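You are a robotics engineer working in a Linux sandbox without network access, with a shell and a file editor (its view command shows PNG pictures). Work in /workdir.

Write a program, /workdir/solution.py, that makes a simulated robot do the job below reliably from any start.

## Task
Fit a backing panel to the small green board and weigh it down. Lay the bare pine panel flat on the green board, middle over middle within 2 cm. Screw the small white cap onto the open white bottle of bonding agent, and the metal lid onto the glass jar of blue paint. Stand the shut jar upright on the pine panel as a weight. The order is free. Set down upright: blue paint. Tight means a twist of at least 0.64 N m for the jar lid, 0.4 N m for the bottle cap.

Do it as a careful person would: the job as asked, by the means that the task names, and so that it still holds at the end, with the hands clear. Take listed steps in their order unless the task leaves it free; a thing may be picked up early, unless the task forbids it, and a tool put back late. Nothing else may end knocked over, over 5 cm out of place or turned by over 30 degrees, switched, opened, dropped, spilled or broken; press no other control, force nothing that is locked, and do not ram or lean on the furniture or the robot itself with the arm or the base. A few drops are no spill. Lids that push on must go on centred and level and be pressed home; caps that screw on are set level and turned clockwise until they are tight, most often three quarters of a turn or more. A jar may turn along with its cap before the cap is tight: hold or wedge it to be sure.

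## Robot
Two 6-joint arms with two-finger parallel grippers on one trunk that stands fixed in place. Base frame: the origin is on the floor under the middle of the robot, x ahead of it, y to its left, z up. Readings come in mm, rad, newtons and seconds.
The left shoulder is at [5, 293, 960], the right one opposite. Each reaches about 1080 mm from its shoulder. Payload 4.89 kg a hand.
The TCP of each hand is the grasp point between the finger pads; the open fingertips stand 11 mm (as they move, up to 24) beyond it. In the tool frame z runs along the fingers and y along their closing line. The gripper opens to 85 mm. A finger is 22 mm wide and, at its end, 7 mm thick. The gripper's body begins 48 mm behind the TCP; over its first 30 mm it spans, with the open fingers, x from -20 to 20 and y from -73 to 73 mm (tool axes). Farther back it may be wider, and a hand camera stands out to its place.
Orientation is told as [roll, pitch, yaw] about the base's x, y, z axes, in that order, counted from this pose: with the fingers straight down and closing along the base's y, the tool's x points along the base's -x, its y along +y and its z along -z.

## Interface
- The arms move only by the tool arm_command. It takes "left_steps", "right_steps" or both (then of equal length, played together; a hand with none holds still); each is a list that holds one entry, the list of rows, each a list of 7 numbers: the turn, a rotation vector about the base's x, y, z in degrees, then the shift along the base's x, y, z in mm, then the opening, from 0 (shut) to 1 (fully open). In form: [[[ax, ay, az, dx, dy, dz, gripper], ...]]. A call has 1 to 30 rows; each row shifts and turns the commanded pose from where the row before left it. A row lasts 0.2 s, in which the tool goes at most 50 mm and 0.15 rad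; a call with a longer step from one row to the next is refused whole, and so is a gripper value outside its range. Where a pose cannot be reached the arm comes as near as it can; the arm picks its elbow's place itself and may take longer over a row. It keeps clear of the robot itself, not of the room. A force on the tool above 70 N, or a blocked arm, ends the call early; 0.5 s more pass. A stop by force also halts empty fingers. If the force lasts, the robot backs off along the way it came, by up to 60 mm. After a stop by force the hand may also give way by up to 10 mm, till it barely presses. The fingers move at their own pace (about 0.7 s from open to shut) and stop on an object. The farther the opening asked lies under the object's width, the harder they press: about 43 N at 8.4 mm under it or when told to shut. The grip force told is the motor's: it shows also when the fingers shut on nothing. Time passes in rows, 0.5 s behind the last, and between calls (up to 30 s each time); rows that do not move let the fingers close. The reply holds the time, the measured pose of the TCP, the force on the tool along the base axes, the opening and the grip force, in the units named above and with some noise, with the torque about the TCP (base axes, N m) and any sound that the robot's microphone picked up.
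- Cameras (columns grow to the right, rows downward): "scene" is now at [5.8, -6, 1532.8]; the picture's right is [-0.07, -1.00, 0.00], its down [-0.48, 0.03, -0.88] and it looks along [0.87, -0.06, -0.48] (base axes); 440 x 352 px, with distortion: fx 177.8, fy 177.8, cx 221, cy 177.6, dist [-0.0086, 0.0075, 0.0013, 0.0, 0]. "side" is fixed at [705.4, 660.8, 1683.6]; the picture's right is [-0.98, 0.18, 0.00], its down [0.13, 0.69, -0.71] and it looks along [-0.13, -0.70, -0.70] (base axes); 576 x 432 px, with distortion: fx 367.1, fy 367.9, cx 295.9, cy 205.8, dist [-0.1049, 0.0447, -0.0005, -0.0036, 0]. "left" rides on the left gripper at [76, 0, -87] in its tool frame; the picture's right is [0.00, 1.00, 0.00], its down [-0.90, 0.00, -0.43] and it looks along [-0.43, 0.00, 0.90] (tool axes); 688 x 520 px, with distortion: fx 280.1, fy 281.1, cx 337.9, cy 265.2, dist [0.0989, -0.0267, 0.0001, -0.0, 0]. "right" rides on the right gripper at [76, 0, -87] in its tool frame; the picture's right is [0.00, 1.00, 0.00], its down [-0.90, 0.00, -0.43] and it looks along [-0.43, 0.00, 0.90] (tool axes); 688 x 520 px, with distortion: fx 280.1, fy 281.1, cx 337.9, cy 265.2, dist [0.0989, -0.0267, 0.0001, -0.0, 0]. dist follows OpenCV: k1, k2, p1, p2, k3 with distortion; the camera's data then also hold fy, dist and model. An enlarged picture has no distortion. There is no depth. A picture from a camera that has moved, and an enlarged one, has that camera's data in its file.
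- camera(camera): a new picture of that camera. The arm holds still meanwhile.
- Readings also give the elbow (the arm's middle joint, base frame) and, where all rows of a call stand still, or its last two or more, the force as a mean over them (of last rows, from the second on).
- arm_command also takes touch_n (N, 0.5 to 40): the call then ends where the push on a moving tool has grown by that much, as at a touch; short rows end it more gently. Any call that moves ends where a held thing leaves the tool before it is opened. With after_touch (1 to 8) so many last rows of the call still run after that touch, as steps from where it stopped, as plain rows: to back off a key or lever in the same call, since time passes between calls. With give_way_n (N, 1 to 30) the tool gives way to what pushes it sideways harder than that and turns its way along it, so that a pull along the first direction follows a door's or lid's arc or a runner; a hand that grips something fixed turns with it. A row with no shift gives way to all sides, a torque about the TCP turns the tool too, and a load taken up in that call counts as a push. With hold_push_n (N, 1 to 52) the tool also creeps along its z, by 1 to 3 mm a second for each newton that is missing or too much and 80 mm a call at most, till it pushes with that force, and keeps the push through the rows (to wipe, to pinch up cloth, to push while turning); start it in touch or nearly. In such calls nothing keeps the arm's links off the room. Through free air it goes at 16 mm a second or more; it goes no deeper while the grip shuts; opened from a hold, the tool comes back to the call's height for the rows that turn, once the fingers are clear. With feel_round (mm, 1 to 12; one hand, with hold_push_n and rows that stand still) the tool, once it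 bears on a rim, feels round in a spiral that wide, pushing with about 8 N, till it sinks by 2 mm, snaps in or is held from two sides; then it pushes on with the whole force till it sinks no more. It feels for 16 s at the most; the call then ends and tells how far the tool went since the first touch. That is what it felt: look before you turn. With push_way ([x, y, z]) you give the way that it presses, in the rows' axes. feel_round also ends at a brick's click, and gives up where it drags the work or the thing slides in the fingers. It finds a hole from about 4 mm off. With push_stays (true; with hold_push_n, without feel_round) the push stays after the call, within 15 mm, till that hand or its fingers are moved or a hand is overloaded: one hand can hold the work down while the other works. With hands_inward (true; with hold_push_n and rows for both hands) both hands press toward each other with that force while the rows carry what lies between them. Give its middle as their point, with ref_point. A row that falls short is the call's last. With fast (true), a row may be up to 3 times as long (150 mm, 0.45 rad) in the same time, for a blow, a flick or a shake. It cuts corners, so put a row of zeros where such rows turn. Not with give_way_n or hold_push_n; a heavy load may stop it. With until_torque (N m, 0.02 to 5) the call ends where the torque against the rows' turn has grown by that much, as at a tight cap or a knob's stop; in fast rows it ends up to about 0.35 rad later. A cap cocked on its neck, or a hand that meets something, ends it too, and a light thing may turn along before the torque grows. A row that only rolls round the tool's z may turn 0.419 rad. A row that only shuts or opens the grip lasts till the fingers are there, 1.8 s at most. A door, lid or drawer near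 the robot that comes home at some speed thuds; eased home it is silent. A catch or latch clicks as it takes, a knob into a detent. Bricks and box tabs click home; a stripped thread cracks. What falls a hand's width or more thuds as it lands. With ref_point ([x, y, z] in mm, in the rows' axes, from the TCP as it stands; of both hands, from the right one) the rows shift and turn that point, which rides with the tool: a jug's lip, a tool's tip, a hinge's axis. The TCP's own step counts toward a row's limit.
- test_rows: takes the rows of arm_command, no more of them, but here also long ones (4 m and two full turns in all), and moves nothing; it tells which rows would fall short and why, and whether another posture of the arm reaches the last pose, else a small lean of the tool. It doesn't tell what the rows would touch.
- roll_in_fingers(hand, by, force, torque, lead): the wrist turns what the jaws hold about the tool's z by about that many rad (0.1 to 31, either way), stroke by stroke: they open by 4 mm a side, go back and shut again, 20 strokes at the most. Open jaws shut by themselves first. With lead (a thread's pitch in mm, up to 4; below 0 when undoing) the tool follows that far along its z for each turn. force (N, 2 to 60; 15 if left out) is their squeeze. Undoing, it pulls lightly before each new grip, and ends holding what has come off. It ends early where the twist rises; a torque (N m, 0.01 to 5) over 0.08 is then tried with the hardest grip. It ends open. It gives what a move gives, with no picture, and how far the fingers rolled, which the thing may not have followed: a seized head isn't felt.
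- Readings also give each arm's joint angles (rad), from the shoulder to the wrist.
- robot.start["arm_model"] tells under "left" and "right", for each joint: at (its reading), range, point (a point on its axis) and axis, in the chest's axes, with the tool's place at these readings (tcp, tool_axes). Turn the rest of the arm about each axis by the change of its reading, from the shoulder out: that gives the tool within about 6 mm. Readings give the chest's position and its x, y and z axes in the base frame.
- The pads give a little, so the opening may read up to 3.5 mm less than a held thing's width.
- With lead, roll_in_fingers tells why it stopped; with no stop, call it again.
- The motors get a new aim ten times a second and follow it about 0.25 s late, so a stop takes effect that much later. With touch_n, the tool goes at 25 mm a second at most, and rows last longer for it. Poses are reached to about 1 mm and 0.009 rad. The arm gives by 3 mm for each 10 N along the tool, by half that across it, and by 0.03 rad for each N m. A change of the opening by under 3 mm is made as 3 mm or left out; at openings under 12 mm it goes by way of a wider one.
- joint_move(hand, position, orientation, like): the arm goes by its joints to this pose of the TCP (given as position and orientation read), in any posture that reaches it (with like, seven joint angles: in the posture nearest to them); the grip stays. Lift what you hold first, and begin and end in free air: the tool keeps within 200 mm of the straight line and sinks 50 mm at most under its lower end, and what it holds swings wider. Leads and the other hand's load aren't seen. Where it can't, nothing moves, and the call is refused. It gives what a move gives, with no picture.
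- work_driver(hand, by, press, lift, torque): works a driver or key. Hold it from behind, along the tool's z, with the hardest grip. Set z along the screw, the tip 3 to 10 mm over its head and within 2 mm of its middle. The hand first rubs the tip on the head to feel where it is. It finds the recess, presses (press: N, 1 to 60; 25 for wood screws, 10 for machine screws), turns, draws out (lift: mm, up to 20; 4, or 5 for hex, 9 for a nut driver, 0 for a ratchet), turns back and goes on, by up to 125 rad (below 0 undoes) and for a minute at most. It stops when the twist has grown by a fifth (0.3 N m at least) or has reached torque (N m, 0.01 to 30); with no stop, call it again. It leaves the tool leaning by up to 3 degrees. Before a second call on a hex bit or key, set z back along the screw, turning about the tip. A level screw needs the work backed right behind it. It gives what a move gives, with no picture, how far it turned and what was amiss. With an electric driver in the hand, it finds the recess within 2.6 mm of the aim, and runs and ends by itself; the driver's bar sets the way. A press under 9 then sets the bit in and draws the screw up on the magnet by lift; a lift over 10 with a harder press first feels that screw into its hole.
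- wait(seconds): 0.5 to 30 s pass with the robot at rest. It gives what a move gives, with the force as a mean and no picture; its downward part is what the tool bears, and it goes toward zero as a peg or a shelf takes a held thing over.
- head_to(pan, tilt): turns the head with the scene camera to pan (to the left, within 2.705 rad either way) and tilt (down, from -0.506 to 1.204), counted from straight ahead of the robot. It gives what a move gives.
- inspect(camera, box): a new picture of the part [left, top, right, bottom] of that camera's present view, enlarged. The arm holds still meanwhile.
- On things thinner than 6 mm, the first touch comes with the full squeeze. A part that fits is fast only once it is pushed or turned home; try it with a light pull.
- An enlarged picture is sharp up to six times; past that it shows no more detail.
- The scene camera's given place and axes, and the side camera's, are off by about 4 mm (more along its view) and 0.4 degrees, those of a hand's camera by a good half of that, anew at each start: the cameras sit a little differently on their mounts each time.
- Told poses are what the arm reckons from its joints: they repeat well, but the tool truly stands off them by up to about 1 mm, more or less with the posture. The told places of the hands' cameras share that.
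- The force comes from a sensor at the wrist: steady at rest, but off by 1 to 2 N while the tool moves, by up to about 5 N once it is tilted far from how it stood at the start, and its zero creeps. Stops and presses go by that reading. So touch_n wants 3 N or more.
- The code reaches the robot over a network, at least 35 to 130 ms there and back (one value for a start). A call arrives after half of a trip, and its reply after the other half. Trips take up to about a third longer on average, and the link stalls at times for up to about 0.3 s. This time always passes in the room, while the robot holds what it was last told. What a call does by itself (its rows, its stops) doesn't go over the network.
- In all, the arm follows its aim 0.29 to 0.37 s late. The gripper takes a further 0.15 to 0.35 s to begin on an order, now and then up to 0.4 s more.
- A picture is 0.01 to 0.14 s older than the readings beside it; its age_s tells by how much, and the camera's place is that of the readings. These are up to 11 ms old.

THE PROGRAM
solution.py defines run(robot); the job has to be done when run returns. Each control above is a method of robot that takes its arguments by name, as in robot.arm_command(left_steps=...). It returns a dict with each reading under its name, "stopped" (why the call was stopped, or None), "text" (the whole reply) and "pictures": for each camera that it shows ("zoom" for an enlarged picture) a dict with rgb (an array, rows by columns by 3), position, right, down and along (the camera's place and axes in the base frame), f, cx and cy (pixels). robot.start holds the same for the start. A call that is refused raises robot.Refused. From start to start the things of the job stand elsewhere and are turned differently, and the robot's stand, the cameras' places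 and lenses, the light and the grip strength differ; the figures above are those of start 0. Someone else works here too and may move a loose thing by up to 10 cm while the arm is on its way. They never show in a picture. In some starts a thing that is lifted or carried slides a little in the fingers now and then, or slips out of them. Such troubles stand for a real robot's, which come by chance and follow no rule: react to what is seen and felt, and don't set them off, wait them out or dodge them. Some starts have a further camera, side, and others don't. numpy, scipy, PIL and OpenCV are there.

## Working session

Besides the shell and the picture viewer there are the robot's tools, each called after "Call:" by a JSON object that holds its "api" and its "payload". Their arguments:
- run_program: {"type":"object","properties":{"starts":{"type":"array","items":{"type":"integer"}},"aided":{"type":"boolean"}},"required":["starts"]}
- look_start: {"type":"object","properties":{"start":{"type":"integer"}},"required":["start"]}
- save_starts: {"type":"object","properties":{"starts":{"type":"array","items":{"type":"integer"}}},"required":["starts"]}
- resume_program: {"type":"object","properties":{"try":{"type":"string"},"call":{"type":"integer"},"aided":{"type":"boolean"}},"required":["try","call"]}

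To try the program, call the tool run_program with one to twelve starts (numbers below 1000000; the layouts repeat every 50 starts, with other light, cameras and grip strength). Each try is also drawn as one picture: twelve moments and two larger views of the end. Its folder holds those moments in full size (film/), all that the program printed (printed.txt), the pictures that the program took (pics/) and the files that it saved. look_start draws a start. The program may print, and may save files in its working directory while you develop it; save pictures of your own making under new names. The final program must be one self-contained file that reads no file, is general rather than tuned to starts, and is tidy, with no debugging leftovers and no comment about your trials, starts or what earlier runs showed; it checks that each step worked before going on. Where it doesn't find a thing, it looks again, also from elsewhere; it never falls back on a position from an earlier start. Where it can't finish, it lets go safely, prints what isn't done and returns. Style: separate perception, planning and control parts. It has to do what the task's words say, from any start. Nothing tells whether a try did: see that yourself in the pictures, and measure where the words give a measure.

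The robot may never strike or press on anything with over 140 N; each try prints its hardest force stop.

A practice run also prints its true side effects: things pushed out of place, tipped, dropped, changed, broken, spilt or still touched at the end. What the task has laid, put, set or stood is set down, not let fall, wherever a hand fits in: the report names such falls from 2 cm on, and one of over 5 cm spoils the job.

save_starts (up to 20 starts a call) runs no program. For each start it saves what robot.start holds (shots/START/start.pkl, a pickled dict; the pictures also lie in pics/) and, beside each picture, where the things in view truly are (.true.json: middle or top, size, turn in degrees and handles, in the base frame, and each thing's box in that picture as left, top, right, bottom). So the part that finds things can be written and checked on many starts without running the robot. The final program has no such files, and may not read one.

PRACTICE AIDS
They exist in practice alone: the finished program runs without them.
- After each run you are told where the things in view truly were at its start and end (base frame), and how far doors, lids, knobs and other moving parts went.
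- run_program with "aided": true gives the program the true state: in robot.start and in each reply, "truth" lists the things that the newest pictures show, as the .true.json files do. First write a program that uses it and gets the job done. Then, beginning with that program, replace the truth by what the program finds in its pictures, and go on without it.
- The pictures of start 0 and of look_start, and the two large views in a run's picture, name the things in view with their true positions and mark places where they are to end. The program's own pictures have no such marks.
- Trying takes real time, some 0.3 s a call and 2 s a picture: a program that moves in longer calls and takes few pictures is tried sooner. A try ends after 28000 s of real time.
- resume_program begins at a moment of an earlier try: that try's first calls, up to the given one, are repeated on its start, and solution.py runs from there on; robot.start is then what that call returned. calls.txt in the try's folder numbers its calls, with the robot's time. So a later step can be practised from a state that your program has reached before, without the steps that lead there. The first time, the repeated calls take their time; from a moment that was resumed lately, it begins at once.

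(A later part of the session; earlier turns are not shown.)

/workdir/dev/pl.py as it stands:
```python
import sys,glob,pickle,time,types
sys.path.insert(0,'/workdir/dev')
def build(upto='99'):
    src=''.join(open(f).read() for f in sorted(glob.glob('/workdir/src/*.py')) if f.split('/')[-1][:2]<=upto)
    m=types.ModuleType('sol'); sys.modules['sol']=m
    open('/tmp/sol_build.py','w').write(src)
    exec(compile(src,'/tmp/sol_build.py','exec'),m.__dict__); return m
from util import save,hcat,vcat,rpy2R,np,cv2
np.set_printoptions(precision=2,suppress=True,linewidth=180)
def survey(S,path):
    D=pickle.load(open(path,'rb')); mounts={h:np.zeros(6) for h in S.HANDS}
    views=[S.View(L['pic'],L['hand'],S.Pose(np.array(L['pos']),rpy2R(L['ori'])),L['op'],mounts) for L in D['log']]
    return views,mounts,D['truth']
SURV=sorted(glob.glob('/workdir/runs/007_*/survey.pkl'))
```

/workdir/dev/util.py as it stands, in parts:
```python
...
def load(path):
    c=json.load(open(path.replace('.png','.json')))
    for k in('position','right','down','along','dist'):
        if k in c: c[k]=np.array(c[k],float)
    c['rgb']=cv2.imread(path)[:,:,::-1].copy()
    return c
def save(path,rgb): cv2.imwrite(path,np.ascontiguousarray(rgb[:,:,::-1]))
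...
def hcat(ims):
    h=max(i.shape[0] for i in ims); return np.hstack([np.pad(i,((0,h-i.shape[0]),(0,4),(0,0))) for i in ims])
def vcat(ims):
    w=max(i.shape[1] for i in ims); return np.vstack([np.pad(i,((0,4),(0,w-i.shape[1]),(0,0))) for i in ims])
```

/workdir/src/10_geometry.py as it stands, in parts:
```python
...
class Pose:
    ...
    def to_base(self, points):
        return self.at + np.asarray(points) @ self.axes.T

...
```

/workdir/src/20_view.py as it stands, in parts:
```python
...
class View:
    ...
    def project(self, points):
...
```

```bash
cd /workdir; cat dev/lib.py dev/util.py dev/mk.sh; cat dev/e4.py dev/e5.py dev/e6.py
```

```text
import math, pickle, time
import numpy as np, cv2
from scipy.spatial.transform import Rotation as Rot
R0=np.diag([-1.,1.,-1.])
Z=np.array([0,0,1.])
def unit(v): v=np.asarray(v,float); return v/np.linalg.norm(v)
def rotv(v): return Rot.from_rotvec(v).as_matrix()
def rpy2R(o): return Rot.from_euler('xyz',o).as_matrix()@R0
def R2rpy(R): return Rot.from_matrix(R@R0).as_euler('xyz')
def toolR(yaw=0,lean=0,roll=0):
    """deg. lean: fingers tipped forward from straight down, along heading yaw; camera under/behind for roll 0"""
    r=np.radians
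    return rotv(Z*r(yaw))@rotv([0,-r(lean),0])@R0@rotv(Z*r(roll))
A2,A3,D4,D5,D6=425.,392.,134.,100.,242.
MIR=np.diag([1.,-1.,1.])
def fk(hand,q,base=(60,420,960)):
    q1,q2,q3,q4,q5,q6=q
    r=np.array([math.cos(q1),math.sin(q1),0]); a=np.array([-r[1],r[0],0])
    P=np.array([base[0],-base[1],base[2]],float)
    E=P+A2*(math.sin(q2)*r+math.cos(q2)*Z)
    W1=E+A3*(math.sin(q2+q3)*r+math.cos(q2+q3)*Z)
    ph=q2+q3-q4
    u=math.cos(ph)*r-math.sin(ph)*Z; d=-math.sin(ph)*r-math.cos(ph)*Z
    W2=W1+D4*a; W=W2+D5*u
    z=math.sin(q5)*d+math.cos(q5)*a
    x0=-u; y0=np.cross(z,x0)
    x=math.cos(q6)*x0+math.sin(q6)*y0
    T=W+D6*z
    pts=np.array([P,E,W1,W2,W,T])
    if hand=='left': pts=pts@MIR; x=MIR@x; z=MIR@z
    return pts,np.column_stack([x,np.cross(z,x),z])
def wrap(a): return (a+math.pi)%(2*math.pi)-math.pi
def ik(hand,p,R,flip=1,base=(60,420,960)):
    p=np.array(p,float); x=R[:,0]; z=R[:,2]
    if hand=='left': p=MIR@p; x=MIR@x; z=MIR@z
    P=np.array([base[0],-base[1],base[2]],float)
    W=p-D6*z-P; h=math.hypot(W[0],W[1])
    if h<=D4: return None
    q1=math.atan2(W[1],W[0])-math.asin(D4/h)
    r=np.array([math.cos(q1),math.sin(q1),0]); a=np.array([-r[1],r[0],0])
    q5=flip*math.acos(np.clip(z@a,-1,1))
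    ph=math.atan2(-flip*(z@r),-flip*z[2])
    u=math.cos(ph)*r-math.sin(ph)*Z
    W1=W-D5*u; s,t=W1@r,W1[2]
    c=(s*s+t*t-A2*A2-A3*A3)/(2*A2*A3)
    if abs(c)>1: return None
    q3=math.acos(c); q2=math.atan2(s,t)-math.atan2(A3*math.sin(q3),A2+A3*c)
    q4=(q2+q3-ph+1.152)%(2*math.pi)-1.152
    q6=math.atan2(x@np.cross(z,-u),x@-u)
    return np.array([q1,q2,q3,q4,q5,q6])
def q6of(j): return np.array([j[0],j[1],j[3],j[4],j[5],j[6]])
def q7of(q): return [float(v) for v in (q[0],q[1],0,q[2],q[3],q[4],q[5])]
class Bot:
    def __init__(s,robot):
        s.r=robot; s.last=robot.start; s.grip={h:min(1,robot.start[h+'_opening']/85) for h in('left','right')}; s.n=0
        s.truth={}; s.note(robot.start)
    def note(s,rep):
        if 'left_position' in rep: s.last=rep
        for t in rep.get('truth') or []:
            s.truth[t['name']]=t
        return rep
    def call(s,name,**k):
        return s.note(getattr(s.r,name)(**k))
    def pose(s,h): return np.array(s.last[h+'_position'],float),rpy2R(s.last[h+'_orientation'])
    def show(s,h,tag=''):
        L=s.last; print(tag,h,'t',L['clock'],L[h+'_position'],L[h+'_orientation'],'F',L[h+'_force'],'M',L[h+'_moment'],'op',L[h+'_opening'],'gf',L[h+'_grip_force'],'q',L[h+'_joint angles'],'stop',L['stopped'])
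    def extra(s):
        print('   text:',[l for l in s.last['text'].split('\n') if not l.startswith(('left_','right_','chest','head pan','clock'))])
    def rows(s,h,rows,**k):
        rep=None
        for i in range(0,len(rows),30):
            rep=s.call('arm_command',**{h+'_steps':[[[float(v) for v in r] for r in rows[i:i+30]]]},**k)
            if rep['stopped']: break
        return rep
    def move(s,h,p=None,R=None,g=None,step=35,ang=0.12,hold=1,**k):
        p0,Rc=s.pose(h)
        if g is not None: s.grip[h]=g
        d=np.zeros(3) if p is None else np.array(p,float)-p0
        w=np.zeros(3) if R is None else Rot.from_matrix(R@Rc.T).as_rotvec()
        n=max(1,math.ceil(np.linalg.norm(d)/step),math.ceil(np.linalg.norm(w)/ang))
        rows=[[*np.degrees(w/n),*(d/n),s.grip[h]]]*n+[[0]*6+[s.grip[h]]]*hold
        return s.rows(h,rows,**k)
    def jaw(s,h,mm):
        s.grip[h]=mm/85; return s.rows(h,[[0]*6+[s.grip[h]]])
    def jmove(s,h,p,R,flip=1):
        q=ik(h,p,R,flip)
        return s.call('joint_move',hand=h,position=[float(v) for v in p],orientation=[float(v) for v in R2rpy(R)],like=q7of(q))
    def pic(s,cam):
        return s.call('camera',camera=cam)['pictures'][cam]
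    def zoom(s,cam,box):
        return s.call('inspect',camera=cam,box=[int(v) for v in box])['pictures']['zoom']
    def zoom_at(s,cam,P,half=40):
        c=s.camdata(cam); u=project(c,[P])[0]
        H,W=c['rgb'].shape[:2]
        return s.zoom(cam,[max(0,u[0]-half),max(0,u[1]-half*.75),min(W,u[0]+half),min(H,u[1]+half*.75)])
    def camdata(s,cam):
        c=dict(s.r.start['pictures'][cam])
        if cam in('left','right'):
            p,R=s.pose(cam); c['position']=p+R@[76,0,-87]; c['right']=R@[0,1,0]; c['down']=R@[-.903,0,-.43]; c['along']=R@[-.43,0,.903]
        return c
def project(c,P):
    d=np.asarray(P,float)-c['position']; z=d@c['along']; x=d@c['right']/z; y=d@c['down']/z
    k=c.get('dist',None)
    if k is not None:
        r2=x*x+y*y; g=1+k[0]*r2+k[1]*r2*r2+k[4]*r2**3
        x,y=x*g+2*k[2]*x*y+k[3]*(r2+2*x*x),y*g+k[2]*(r2+2*y*y)+2*k[3]*x*y
    return np.stack([c['cx']+c['f']*x,c['cy']+c.get('fy',c['f'])*y],-1)
def ray(c,uv):
    uv=np.asarray(uv,float).reshape(-1,1,2)
    K=np.array([[c['f'],0,c['cx']],[0,c.get('fy',c['f']),c['cy']],[0,0,1]])
    xy=cv2.undistortPoints(uv,K,np.array(c.get('dist',np.zeros(5)),float)).reshape(-1,2)
    return np.array(c['along'])+xy[:,:1]*np.array(c['right'])+xy[:,1:]*np.array(c['down'])
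def onplane(c,uv,z):
    d=ray(c,uv); return np.array(c['position'])+d*((z-c['position'][2])/d[:,2:])
def tr(b,*names):
    for n in names:
        t=b.truth.get(n); print('     T',n[:12],t and (t['centre'],t['yaw'],t['tilt'],t['foot_top_z']))
def brief(b,h,tag='',*names):
    L=b.last; o=np.degrees(L[h+'_orientation']).round(1)
    ex=[l for l in L['text'].split('\n') if not l.startswith(('left','right','chest','head pan','clock','stopped'))]
    print(tag,h[0],'t',L['clock'],L[h+'_position'],o.tolist(),'F',L[h+'_force'],'M',L[h+'_moment'],'op',L[h+'_opening'],'gf',L[h+'_grip_force'],(L['stopped'] or '')[:110],ex or '',
      *[(n[-6:],b.truth[n]['centre'],b.truth[n]['yaw'],b.truth[n]['tilt']) for n in names if n in b.truth])
BOT='spare bonding agent bottle'; CAP='bottle cap'; JAR='blue paint jar'; LID='jar lid'; PINE='pine sample board'; GREEN='green sample board'
def line_rows(p0,R0_,p1,R1,n,g):
    w=Rot.from_matrix(R1@R0_.T).as_rotvec()
    return [[*map(float,np.degrees(w/n)),*map(float,(np.array(p1)-p0)/n),g]]*n
def both(b,goal,step=30,hold=1,**k):
    n=1
    for h in goal:
        p,R=b.pose(h); n=max(n,math.ceil(np.linalg.norm(goal[h][0]-p)/step),math.ceil(Rot.from_matrix(goal[h][1]@R.T).magnitude()/.12))
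    rows={h:line_rows(*b.pose(h),*goal[h],n,b.grip[h])+[[0]*6+[b.grip[h]]]*hold for h in goal}
    for i in range(0,n+hold,30):
        b.call('arm_command',**{h+'_steps':[rows[h][i:i+30]] for h in goal},**k)
        if b.last['stopped']: print('STOP',b.last['stopped']); break
import json, sys
sys.path.insert(0,'/workdir/dev')
from lib import *
def load(path):
    c=json.load(open(path.replace('.png','.json')))
    for k in('position','right','down','along','dist'):
        if k in c: c[k]=np.array(c[k],float)
    c['rgb']=cv2.imread(path)[:,:,::-1].copy()
    return c
def save(path,rgb): cv2.imwrite(path,np.ascontiguousarray(rgb[:,:,::-1]))
def ortho(c,O,U,V,ur,vr,s,grid=10,gamma=1):
    """resample picture on plane O+u*U+v*V, s px/mm, v up"""
    u=np.arange(ur[0],ur[1],1/s); v=np.arange(vr[1],vr[0],-1/s)
    P=np.array(O,float)+u[None,:,None]*np.array(U)+v[:,None,None]*np.array(V)
    m=project(c,P.reshape(-1,3)).reshape(len(v),len(u),2).astype(np.float32)
    im=cv2.remap(c['rgb'],m[...,0],m[...,1],cv2.INTER_CUBIC)
    im=(255*(im/255.)**gamma).astype(np.uint8)
    if grid:
        o=im.copy()
        for g in range(int(math.ceil(ur[0]/grid))*grid,int(ur[1]),grid):
            x=int(round((g-ur[0])*s)); cv2.line(o,(x,0),(x,len(v)),(255,255,0),1); cv2.putText(im,str(g),(x+1,10),0,.35,(255,255,0))
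        for g in range(int(math.ceil(vr[0]/grid))*grid,int(vr[1]),grid):
            y=int(round((vr[1]-g)*s)); cv2.line(o,(0,y),(len(u),y),(255,255,0),1); cv2.putText(im,str(g),(0,y-2),0,.35,(255,255,0))
        im=cv2.addWeighted(im,.75,o,.25,0)
    return im
def hcat(ims):
    h=max(i.shape[0] for i in ims); return np.hstack([np.pad(i,((0,h-i.shape[0]),(0,4),(0,0))) for i in ims])
def vcat(ims):
    w=max(i.shape[1] for i in ims); return np.vstack([np.pad(i,((0,4),(0,w-i.shape[1]),(0,0))) for i in ims])
#!/bin/bash
# usage: dev/mk.sh exp.py  -> solution.py = lib + experiment
cat /workdir/dev/lib.py "$@" > /workdir/solution.py
def pinch_pose(c,yaw,side,lean,gap,dz=0):
    """side +1: left (at +y of the panel); camera on the outer side"""
    R=toolR(yaw-90*side,lean)
    corner=R@np.array([-11,0,11.])
    n=rotv(Z*np.radians(yaw))@[0,side,0]
    return np.array(c,float)+n*(44.5+gap)+Z*dz-corner,R
def run(robot):
    b=Bot(robot)
    P=np.array(b.truth[PINE]['centre']); G=np.array(b.truth[GREEN]['centre']); gy=(b.truth[GREEN]['yaw']+90)%180-90
    L={'left':(1,20),'right':(-1,30)}
    def goal(c,yaw,gap,dz=0): return {h:pinch_pose(c,yaw,*L[h],gap,dz) for h in L}
    both(b,{'right':(np.array([520,-450,1200.]),toolR(45,15)),'left':(np.array([520,0,1200.]),toolR(-45,10))})
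    both(b,goal(P,0,15,120)); both(b,goal(P,0,8,0))
    for h in L: brief(b,h,'beside',PINE)
    b.pic('left'); b.pic('right'); b.pic('scene')
    both(b,goal(P,0,0,0),step=3)
    for h in L: brief(b,h,'gap0',PINE)
    both(b,goal(P,0,-2,0),step=1,hold=3)
    for h in L: brief(b,h,'gap-2',PINE)
    def both_rows(d,n):
        b.call('arm_command',left_steps=[[[0,0,0,*[v/n for v in d],1]]*n+[[0]*6+[1]]],right_steps=[[[0,0,0,*[v/n for v in d],1]]*n+[[0]*6+[1]]])
    b.call('arm_command',left_steps=[[[0,0,0,0,-1.5,0,1]]+[[0]*6+[1]]*3],right_steps=[[[0,0,0,0,1.5,0,1]]+[[0]*6+[1]]*3])
    for h in L: brief(b,h,'more',PINE)
    both_rows([0,0,70],7)
    for h in L: brief(b,h,'up',PINE)
    n=28; cur=P+[0,0,70]; rows={h:[] for h in L}
    tgt=np.array([G[0],G[1],cur[2]])
    s=lambda t:t*t*(3-2*t)
    for h in L:
        for i in range(n):
            a,c=s(i/n),s((i+1)/n)
            rows[h]+=line_rows(*pinch_pose(cur+(tgt-cur)*a,gy*a,*L[h],-3.5),*pinch_pose(cur+(tgt-cur)*c,gy*c,*L[h],-3.5),1,1.)
    b.call('arm_command',left_steps=[rows['left']],right_steps=[rows['right']])
    for h in L: brief(b,h,'over',PINE)
    b.pic('left'); b.pic('right'); b.pic('scene'); b.pic('side')
    both_rows([0,0,-(cur[2]-938.5-8)],10)
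    for h in L: brief(b,h,'low',PINE)
    b.call('arm_command',left_steps=[[[0,0,0,0,0,-1,1]]*15],right_steps=[[[0,0,0,0,0,-1,1]]*15],touch_n=4)
    for h in L: brief(b,h,'touch',PINE,GREEN)
    c=np.array([G[0],G[1],938.5])
    both(b,goal(c,gy,5,0),step=2)
    for h in L: brief(b,h,'rel',PINE,GREEN)
    both(b,goal(c,gy,10,120))
    b.move('right',[500,-200,1200],toolR(0,0))
    # friction test: push the panel along its length
    u=rotv(Z*np.radians(gy))@[1,0,0]
    b.move('left',c-u*105+Z*100,toolR(gy,0),g=.6); b.move('left',c-u*100+Z*16,toolR(gy,0)); b.pic('left')
    for k in range(3):
        b.move('left',b.pose('left')[0]+u*10,step=2); brief(b,'left','push',PINE,GREEN)
    b.move('left',b.pose('left')[0]-u*10+Z*100)
def fetch(b,h,name,spot,az,lean,zrel,op,back=0):
    c=np.array(b.truth[name]['centre']); R=toolR(az,lean); z=R[:,2]
    T=np.array([c[0],c[1],910+zrel])-z*back
    b.move(h,T-z*70+Z*30,R,g=op/85); b.pic(h); b.move(h,T-z*30,R); b.move(h,T,R,step=8); brief(b,h,'at',name)
    b.jaw(h,0); brief(b,h,'shut',name)
    b.move(h,T+Z*25,R,step=8); brief(b,h,'up',name)
    T2=np.array([*spot,910+zrel])-z*back
    b.move(h,T2+Z*25,R,step=20); brief(b,h,'over',name)
    b.move(h,T2+Z*5,R,step=8); b.rows(h,[[0,0,0,0,0,-1.5,0]]*10,touch_n=4); brief(b,h,'down',name)
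    b.jaw(h,op); brief(b,h,'open',name)
    b.move(h,T2-z*30+Z*10,R,step=10); b.move(h,T2-z*70+Z*80,R); brief(b,h,'away',name)
def hold(b,h,name,az,zrel,back):
    c=np.array(b.truth[name]['centre']); R=toolR(az,78); z=R[:,2]; f=unit(z*[1,1,0])
    T=np.array([c[0],c[1],910+zrel])-f*back
    b.move(h,T-f*130+Z*100,R,g=1); b.move(h,T-f*80,R); b.pic(h); b.move(h,T,R,step=8); brief(b,h,'hold at',name)
    b.jaw(h,0); brief(b,h,'hold shut',name)
    return T,f,R
def screw(b,h,cap,name,width,tipoff,top,tq):
    c=np.array(b.truth[cap]['centre']); R=toolR(-60,0)
    b.move(h,[c[0],c[1],1120],R,g=min(1,(width+20)/85)); b.move(h,[c[0],c[1],913+tipoff],R); b.pic(h); b.jaw(h,0); brief(b,h,'cap',cap)
    b.move(h,[c[0],c[1],top+tipoff+30],R); t=np.array(b.truth[name]['centre'])
    b.move(h,[t[0],t[1],top+tipoff+30],R); b.pic(h)
    b.move(h,[t[0],t[1],top+tipoff+8],toolR(90,0)); brief(b,h,'above',cap,name)
    b.pic('scene'); b.zoom_at('side',b.pose(h)[0],50)
    b.rows(h,[[0,0,0,0,0,-1.5,0]]*20,touch_n=4); brief(b,h,'touch',cap,name)
    b.rows(h,[[0,0,0,0,0,0,0]]*3,hold_push_n=10,feel_round=4); brief(b,h,'feel',cap,name)
    for rnd in range(4):
        for k in range(5):
            b.rows(h,[[0,0,-10,0,0,0,0]]*6,hold_push_n=8,until_torque=tq); brief(b,h,k,cap,name)
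            if b.last['stopped']: break
        if b.last['stopped']: break
        b.jaw(h,width+10); b.move(h,b.pose(h)[0]+Z*2,hold=0); b.rows(h,[[0,0,20,0,0,0,b.grip[h]]]*15); b.jaw(h,0); brief(b,h,'regrip',cap,name)
    b.call('wait',seconds=.5); brief(b,h,'wait',cap,name)
    for k in range(4):
        b.rows(h,[[0,0,-1.5,0,0,0,0]]*2+[[0]*7]*2); brief(b,h,'more',cap,name)
    b.jaw(h,85); b.move(h,b.pose(h)[0]+Z*60); brief(b,h,'off',cap,name)
def run(robot):
    b=Bot(robot)
    b.move('right',[400,-300,1200],toolR(10,30))
    b.move('left',[560,150,1200],toolR(-30,10)); b.pic('left')
    fetch(b,'left',BOT,(612,110),-35,40,86,75)
    b.move('left',[520,300,1200],toolR(-30,0))
    T,f,R=hold(b,'right',BOT,15,48,0)
    screw(b,'left',CAP,BOT,30,23,1043,.35)
    b.move('left',[520,300,1200],toolR(-30,0))
    b.move('right',T+Z*10); b.move('right',[612,-85,968]);b.move('right',[612,-85,958]);  b.jaw('right',85); b.move('right',b.pose('right')[0]-f*80); b.move('right',b.pose('right')[0]+Z*150)
    fetch(b,'left',JAR,(612,70),-33,45,90,85)
    b.move('left',[520,300,1200],toolR(-30,0))
    T,f,R=hold(b,'right',JAR,10,42,3)
    screw(b,'left',LID,JAR,74,15,1013,.6)
    b.jaw('right',85); b.move('right',T-f*80,step=10); brief(b,'right','end',JAR,LID)
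def run(robot):
    import json
    b=Bot(robot); log=[]
    views=[([600,340,1230],0,18),([620,135,1230],0,16),([720,230,1150],-80,0)]
    for p,yaw,lean in views:
        both(b,{'left':(np.array(p,float),toolR(yaw,lean)),'right':(np.array(p,float)*[1,-1,1],toolR(-yaw,lean))},step=45,hold=2)
        for h in('left','right'):
            c=b.pic(h); log.append(dict(hand=h,pic=c,pos=b.last[h+'_position'],ori=b.last[h+'_orientation'],op=b.last[h+'_opening']))
    pickle.dump(dict(log=log,truth=b.truth),open('survey.pkl','wb'))
```

View /workdir/start0/pics/000_side.png

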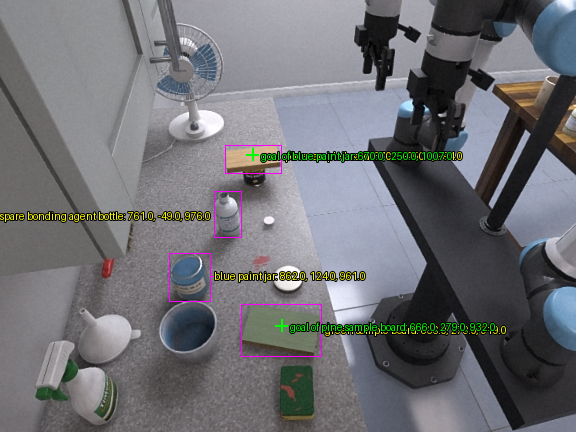

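```bash
cd /workdir; cat > dev/v1.py <<'E'
from pl import *
S=build()
f=SURV[int(sys.argv[1])]
views,mounts,T=survey(S,f)
ims=[v.rgb.astype(np.uint8) for v in views]
save('view/a.png',vcat([hcat(ims[0:2]),hcat(ims[2:4]),hcat(ims[4:6])]))
for k in ('spare bonding agent bottle','blue paint jar','jar lid','bottle cap','pine sample board','green sample board'): print(k,T[k])
E
python dev/v1.py 3; nproc; free -g; python -c "import cv2,scipy,numpy;print(cv2.__version__,scipy.__version__,numpy.__version__)"; cat dev/summ.py; ls runs/002_start0/pics runs/003_start0/pics runs/005_start3/pics runs/006_start3/pics
```

```text
spare bonding agent bottle {'name': 'spare bonding agent bottle', 'centre': [949.0, 37.0, 976.0], 'size': [59.0, 59.0, 133.0], 'yaw': 105.0, 'tilt': 0, 'foot_top_z': [910.0, 1043.0]}
blue paint jar {'name': 'blue paint jar', 'centre': [637.0, 95.0, 961.0], 'size': [82.0, 82.0, 103.0], 'yaw': 119.0, 'tilt': 0, 'foot_top_z': [910.0, 1013.0]}
jar lid {'name': 'jar lid', 'centre': [630.0, 200.0, 917.0], 'size': [74.0, 73.0, 15.0], 'yaw': 180.0, 'tilt': 0, 'foot_top_z': [910.0, 925.0]}
bottle cap {'name': 'bottle cap', 'centre': [650.0, 0.0, 918.0], 'size': [30.0, 30.0, 16.0], 'yaw': 180.0, 'tilt': 0, 'foot_top_z': [910.0, 926.0]}
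pine sample board {'name': 'pine sample board', 'centre': [670.0, -200.0, 994.0], 'size': [160.0, 89.0, 19.0], 'yaw': 180.0, 'tilt': 0, 'foot_top_z': [985.0, 1004.0]}
green sample board {'name': 'green sample board', 'centre': [650.0, 350.0, 919.0], 'size': [160.0, 89.0, 19.0], 'yaw': 180.0, 'tilt': 0, 'foot_top_z': [910.0, 929.0]}
2
               total        used        free      shared  buff/cache   available
Mem:               3           0           3           0           0           3
Swap:              0           0           0
4.12.0 1.16.1 2.3.5
import pickle, json, glob, sys, os
for s in sorted(int(os.path.basename(p)) for p in glob.glob('shots/*')):
    st=pickle.load(open(f'shots/{s}/start.pkl','rb'))
    T={}
    for f in glob.glob(f'shots/{s}/pics/*.true.json'):
        for t in json.load(open(f))['things']: T[t['name']]=t
    print(s, list(st['pictures'])[3:], st['left_position'], st['right_position'],st['left_orientation'], st['right_orientation'], st['chest position'], st['head pan, tilt'])
    for n,t in sorted(T.items()): print('    ',*[v for k,v in t.items() if k not in('box',)])
runs/002_start0/pics:
000_left.json
000_left.png
000_right.json
000_right.png
000_scene.json
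000_scene.png
000_side.json
000_side.png
003_left.json
003_left.png
004_right.json
004_right.png
005_zoom.json
005_zoom.png
006_zoom.json
006_zoom.png
010_right.json
010_right.png
011_zoom.json
011_zoom.png
012_zoom.json
012_zoom.png
013_zoom.json
013_zoom.png
017_left.json
017_left.png
018_zoom.json
018_zoom.png
022_left.json
022_left.png
023_zoom.json
023_zoom.png
026_zoom.json
026_zoom.png
027_zoom.json
027_zoom.png
031_right.json
031_right.png
032_zoom.json
032_zoom.png
033_zoom.json
033_zoom.png
035_right.json
035_right.png
036_zoom.json
036_zoom.png

runs/003_start0/pics:
000_left.json
000_left.png
000_right.json
000_right.png
000_scene.json
000_scene.png
000_side.json
000_side.png
004_right.json
004_right.png
005_zoom.json
005_zoom.png
009_zoom.json
009_zoom.png
011_zoom.json
011_zoom.png
019_right.json
019_right.png
022_right.json
022_right.png
027_right.json
027_right.png
043_right.json
043_right.png

runs/005_start3/pics:
000_left.json
000_left.png
000_right.json
000_right.png
000_scene.json
000_scene.png
000_side.json
000_side.png
005_left.json
005_left.png
006_right.json
006_right.png
007_scene.json
007_scene.png
015_left.json
015_left.png
016_right.json
016_right.png
017_scene.json
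017_scene.png
018_side.json
018_side.png
029_left.json
029_left.png

runs/006_start3/pics:
000_left.json
000_left.png
000_right.json
000_right.png
000_scene.json
000_scene.png
000_side.json
000_side.png
003_left.json
003_left.png
006_left.json
006_left.png
024_right.json
024_right.png
031_left.json
031_left.png
036_left.json
036_left.png
039_scene.json
039_scene.png
040_zoom.json
040_zoom.png
079_left.json
079_left.png
095_right.json
095_right.png
101_left.json
101_left.png
106_left.json
106_left.png
109_scene.json
109_scene.png
110_zoom.json
110_zoom.png
```

View /workdir/view/a.png

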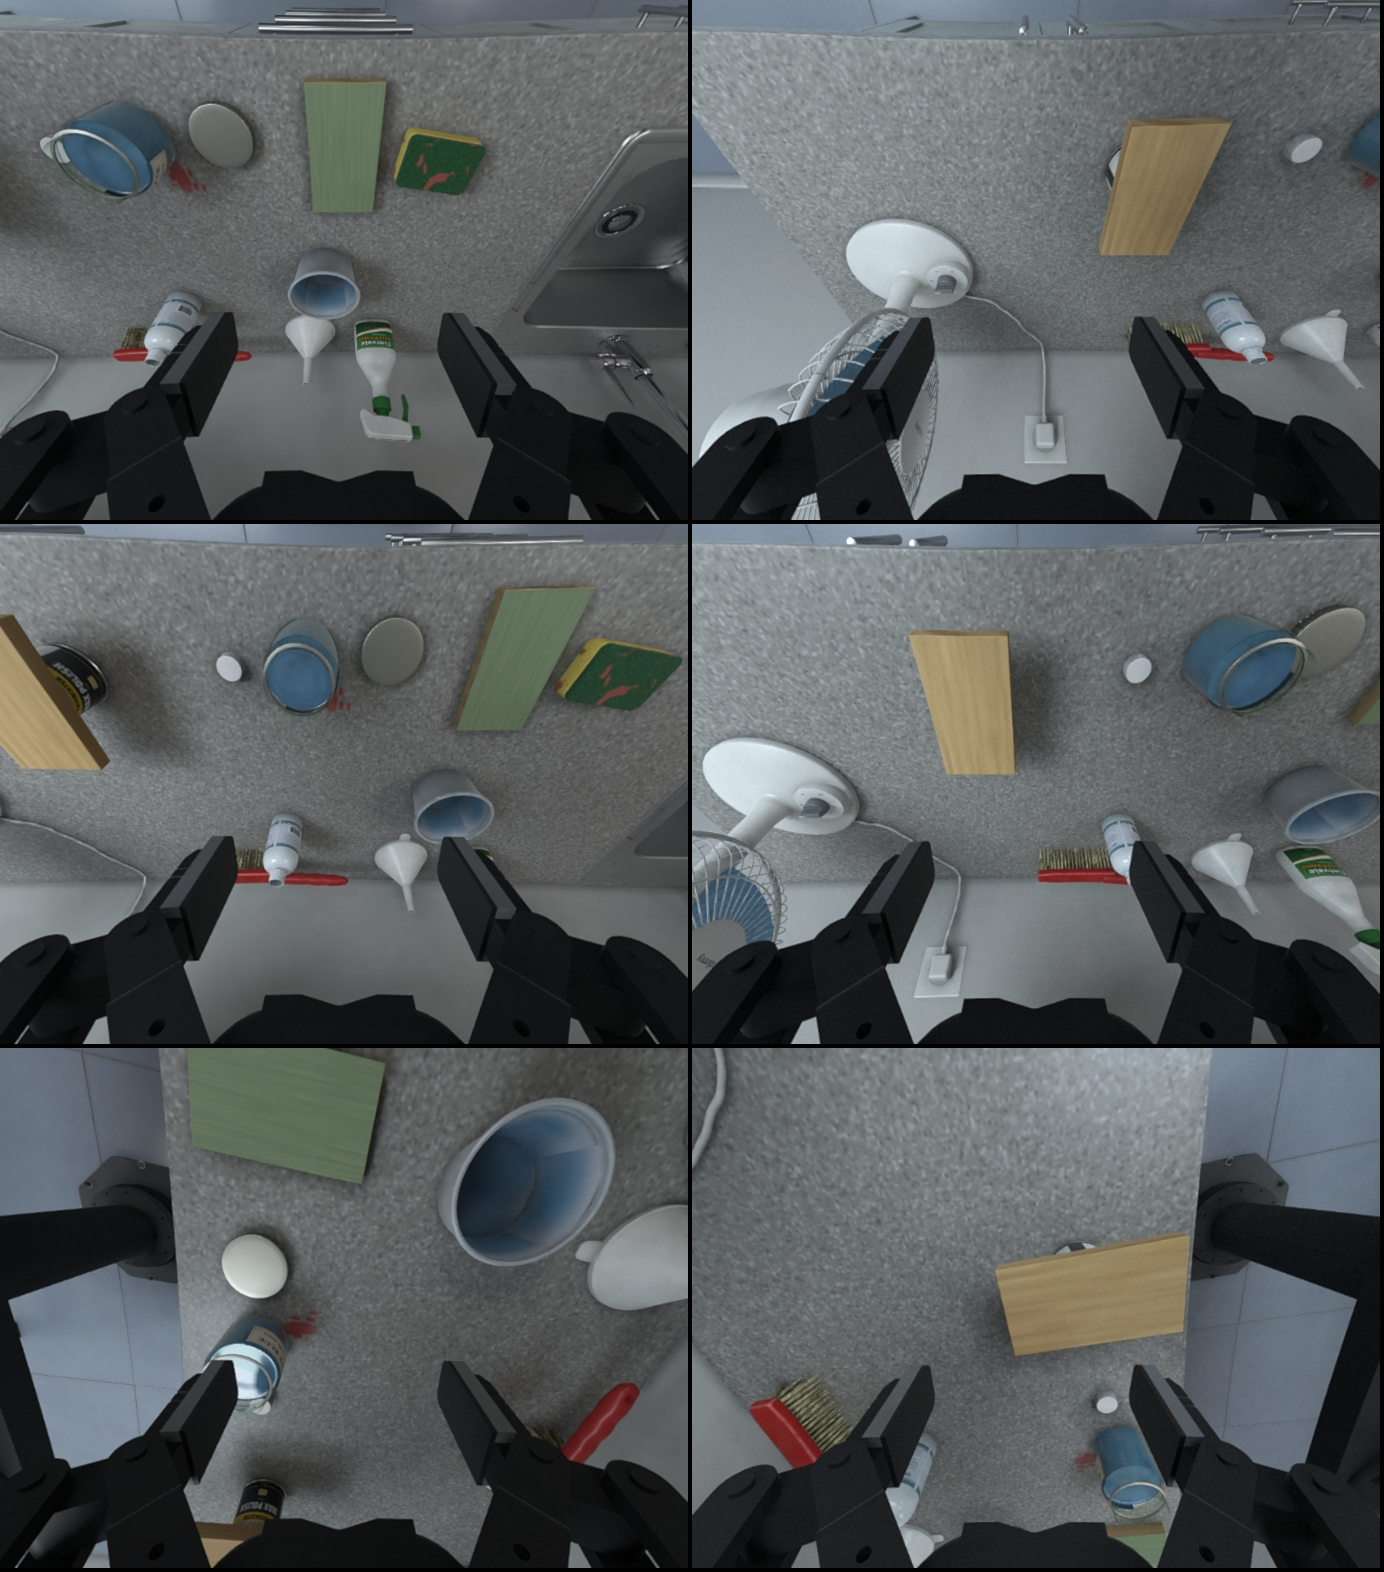

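```bash
cd /workdir; cat > dev/lay.py <<'E'
import pickle, json, glob, sys, os
import numpy as np
def truth(s):
    T={}
    for f in glob.glob(f'/workdir/shots/{s}/pics/*.true.json'):
        for t in json.load(open(f))['things']: T[t['name']]=t
    return T
if __name__=='__main__':
  names=set()
  for s in range(20):
    T=truth(s); names|=set(T)
    st=pickle.load(open(f'shots/{s}/start.pkl','rb'))
    g=lambda n:(T[n]['centre'][:2] if n in T else None)
    print(s,'pine',g('pine sample board'),T.get('pine sample board',{}).get('yaw'),'green',g('green sample board'),T.get('green sample board',{}).get('yaw'),'bot',g('spare bonding agent bottle'),'jar',g('blue paint jar'),'lid',g('jar lid'),'cap',g('bottle cap'),'L',np.round(st['left_position']),'R',np.round(st['right_position']),list(st['pictures'])[3:])
  print(names)
E
python dev/lay.py
```

```text
0 pine [670.0, -250.0] 180.0 green [666.0, 279.0] -21.0 bot [761.0, -49.0] jar [862.0, 124.0] lid None cap None L [ 360.  143. 1310.] R [ 366. -129. 1290.] ['side']
1 pine [670.0, -200.0] 180.0 green [685.0, 314.0] 175.0 bot [813.0, -233.0] jar [799.0, 75.0] lid [630.0, 200.0] cap None L [ 367.  124. 1271.] R [ 336. -194. 1296.] ['side']
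2 pine [670.0, -200.0] 180.0 green [629.0, 314.0] -172.0 bot [746.0, 146.0] jar [879.0, 48.0] lid [630.0, 200.0] cap None L [ 405.  248. 1287.] R [ 372. -602. 1224.] ['side']
3 pine [670.0, -200.0] 180.0 green [650.0, 350.0] -180.0 bot [771.0, 57.0] jar [909.0, 39.0] lid [630.0, 200.0] cap None L [ 482.  287. 1244.] R [ 355. -158. 1294.] ['side']
4 pine [670.0, -200.0] 180.0 green [650.0, 350.0] -180.0 bot [949.0, 37.0] jar [637.0, 95.0] lid None cap None L [ 359.  147. 1285.] R [ 360. -145. 1279.] ['side']
5 pine [670.0, -250.0] 180.0 green [616.0, 299.0] -6.0 bot [862.0, -312.0] jar [813.0, 129.0] lid [630.0, 150.0] cap None L [ 434.  192. 1252.] R [ 423. -213. 1276.] ['side']
6 pine [670.0, -250.0] 180.0 green [650.0, 300.0] -180.0 bot [880.0, -57.0] jar [950.0, 63.0] lid [630.0, 150.0] cap None L [ 364.  136. 1259.] R [ 362. -139. 1271.] ['side']
7 pine [670.0, -300.0] 180.0 green [698.0, 242.0] -8.0 bot [708.0, -12.0] jar [928.0, 5.0] lid [630.0, 100.0] cap [650.0, -100.0] L [ 369.  119. 1270.] R [ 500. -254. 1223.] ['side']
8 pine [670.0, -250.0] 180.0 green [638.0, 264.0] -177.0 bot [960.0, -157.0] jar [860.0, 145.0] lid [630.0, 150.0] cap [650.0, -50.0] L [ 448.  155. 1234.] R [ 491. -271. 1242.] ['side']
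9 pine [670.0, -250.0] 180.0 green [697.0, 280.0] 10.0 bot [932.0, -70.0] jar [908.0, 51.0] lid None cap None L [ 358.  150. 1307.] R [ 414. -231. 1270.] ['side']
10 pine [670.0, -250.0] 180.0 green [666.0, 276.0] 3.0 bot [955.0, -147.0] jar [783.0, 117.0] lid [630.0, 150.0] cap [650.0, -50.0] L [ 427.  207. 1267.] R [ 366. -128. 1261.] ['side']
11 pine [670.0, -200.0] 180.0 green [650.0, 350.0] -180.0 bot [609.0, -99.0] jar [919.0, 110.0] lid None cap None L [ 360.  144. 1280.] R [ 359. -146. 1320.] ['side']
12 pine [670.0, -200.0] 180.0 green [692.0, 319.0] -1.0 bot [635.0, 71.0] jar [874.0, -101.0] lid [630.0, 200.0] cap [650.0, 0.0] L [ 503.  247. 1230.] R [ 355. -155. 1294.] ['side']
13 pine [670.0, -300.0] 180.0 green [650.0, 250.0] -180.0 bot [815.0, -391.0] jar [837.0, 18.0] lid [630.0, 100.0] cap [650.0, -100.0] L [ 371.  112. 1268.] R [ 467. -309. 1267.] ['side']
14 pine [670.0, -200.0] 180.0 green [650.0, 350.0] 180.0 bot [730.0, 85.0] jar [789.0, 193.0] lid [630.0, 200.0] cap None L [ 462.  318. 1269.] R [ 367. -124. 1282.] ['side']
15 pine [670.0, -250.0] 180.0 green [650.0, 300.0] 180.0 bot [700.0, -141.0] jar [822.0, -2.0] lid None cap [650.0, -50.0] L [ 358.  149. 1322.] R [ 509. -237. 1226.] ['side']
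16 pine [670.0, -300.0] 180.0 green [650.0, 250.0] -180.0 bot [801.0, 26.0] jar [958.0, 14.0] lid None cap None L [ 362.  140. 1317.] R [ 357. -151. 1288.] ['side']
17 pine [670.0, -250.0] 180.0 green [650.0, 300.0] 180.0 bot [640.0, -148.0] jar [840.0, -125.0] lid [630.0, 150.0] cap None L [ 374.  106. 1270.] R [ 410. -238. 1289.] ['side']
18 pine [670.0, -300.0] 180.0 green [650.0, 250.0] -180.0 bot [935.0, -42.0] jar [804.0, -189.0] lid [630.0, 100.0] cap None L [ 373.  107. 1244.] R [ 343. -182. 1311.] ['side']
19 pine [670.0, -250.0] 180.0 green [650.0, 300.0] -180.0 bot [725.0, -101.0] jar [922.0, -29.0] lid None cap [650.0, -50.0] L [ 367.  126. 1305.] R [ 444. -167. 1221.] ['side']
{'spare bonding agent bottle', 'jar lid', 'bottle cap', 'green sample board', 'blue paint jar', 'wax polish tin', 'pine sample board', 'sponge'}
```

```bash
cd /workdir
python - <<'E'
import sys; sys.path.insert(0,'dev')
from util import *
f=['runs/006_start3/pics/%s.png'%n for n in ['006_left','024_right','031_left','036_left','079_left','095_right','101_left','106_left']]
ims=[cv2.imread(x)[:,:,::-1] for x in f]
save('view/a.png',vcat([hcat(ims[0:2]),hcat(ims[2:4])]))
save('view/b.png',vcat([hcat(ims[4:6]),hcat(ims[6:8])]))
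E
```

```text
(no output)
```

View /workdir/view/a.png

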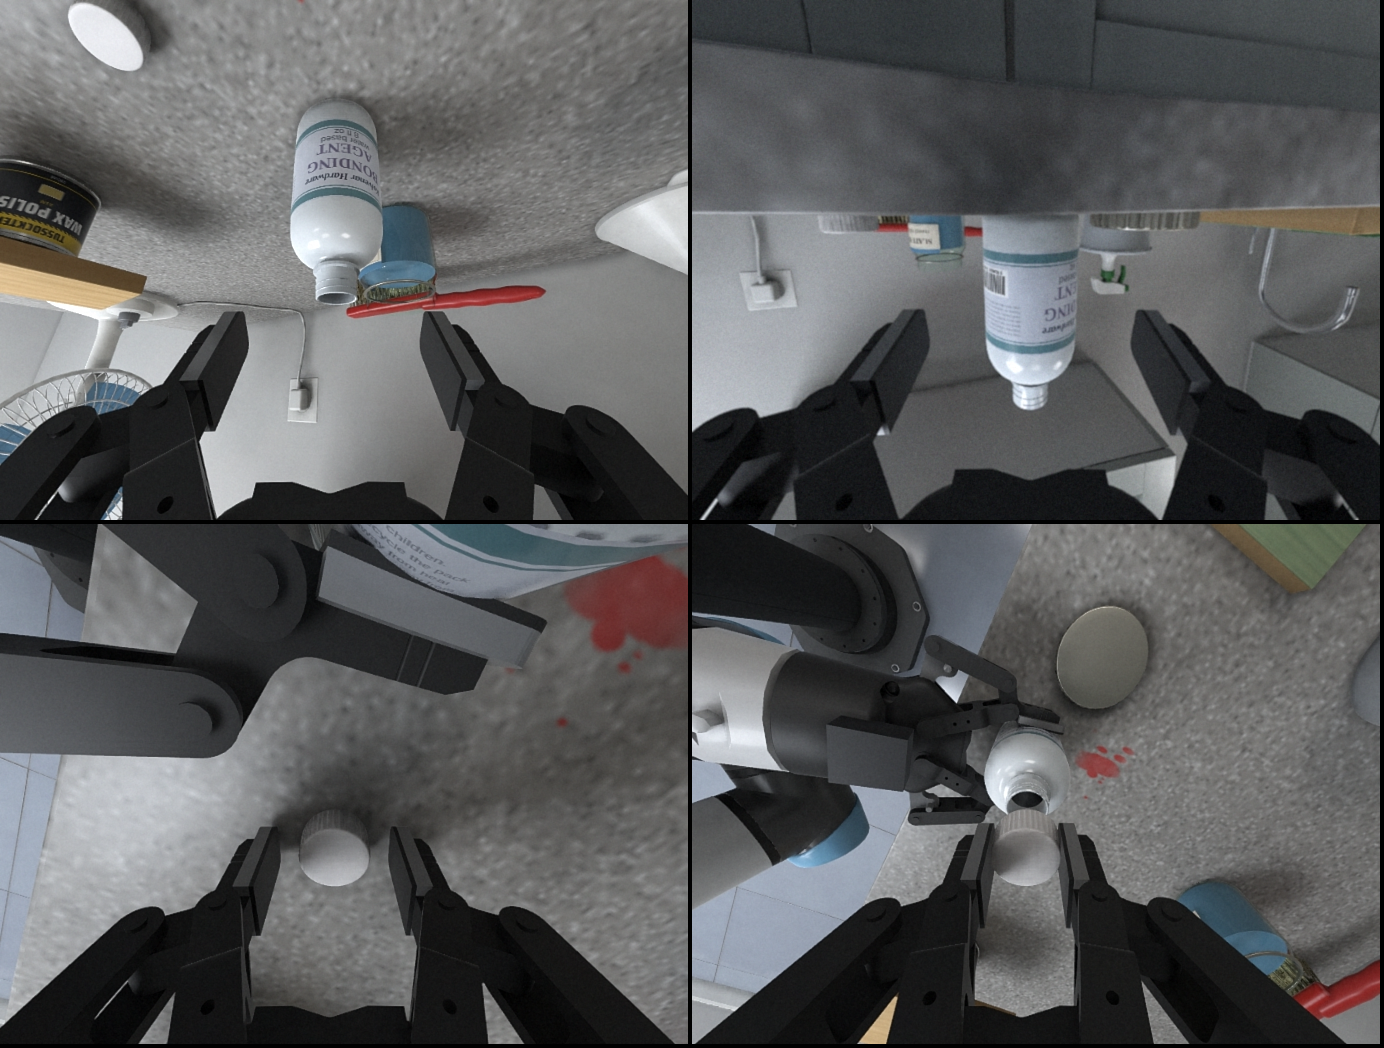

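View /workdir/view/b.png

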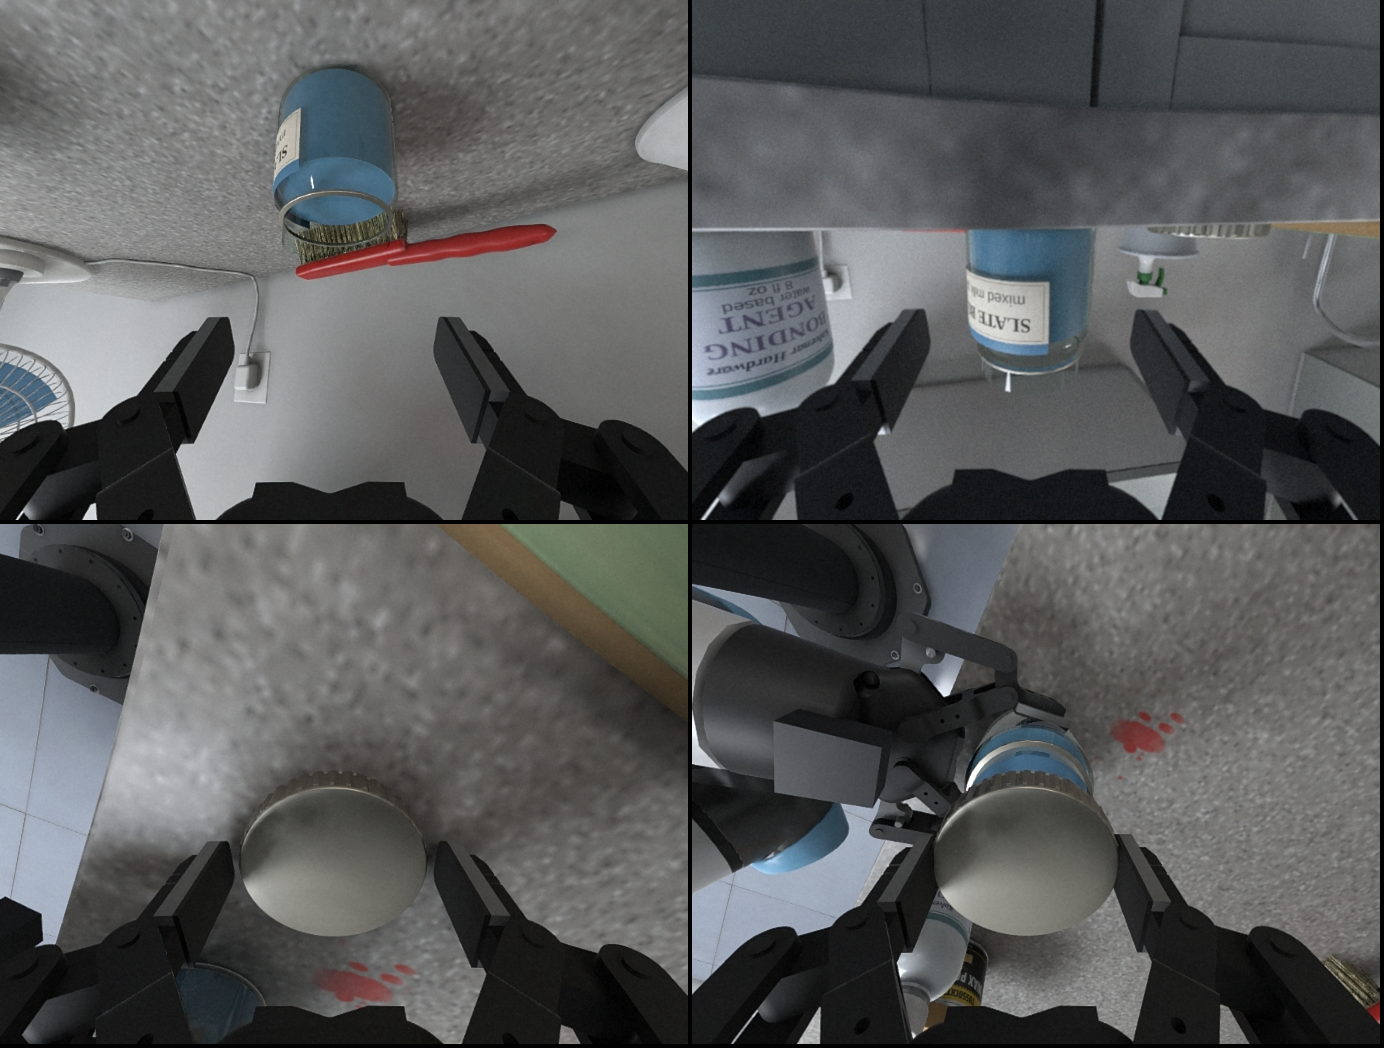

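```bash
cd /workdir; cat > dev/c2.py <<'E'
from pl import *
S=build()
ims=[]
for f in SURV[:3]:
    views,mounts,T=survey(S,f)
    v=views[5]; print([u.opening for u in views])
    K=6; im=255*(v.rgb/255)**.5
    im=cv2.resize(im[300:440,140:260],None,fx=K,fy=K,interpolation=cv2.INTER_CUBIC).clip(0,255).astype(np.uint8)
    for s in(-1,):
      for a,b in(((11,42.6,11),(11,50,11)),((11,42.6,11),(-11,42.6,11)),((-11,42.6,11),(-11,42.6,-26)),((11,50,11),(11,50,-26)),((11,42.6,11),(11,42.6,-26))):
        P=np.linspace(a,b,8)*[1,s,1]
        for u in v.project(v.tool.to_base(P)): cv2.circle(im,(int((u[0]-140+.5)*K),int((u[1]-300+.5)*K)),2,(0,255,0),-1)
    ims.append(im)
save('view/a.png',hcat(ims[:2]))
E
python dev/c2.py
```

```text
[85.2, 85.2, 85.2, 85.2, 85.2, 85.2]
[85.1, 85.1, 85.1, 85.1, 85.1, 85.1]
[85.2, 85.2, 85.2, 85.2, 85.2, 85.2]
```

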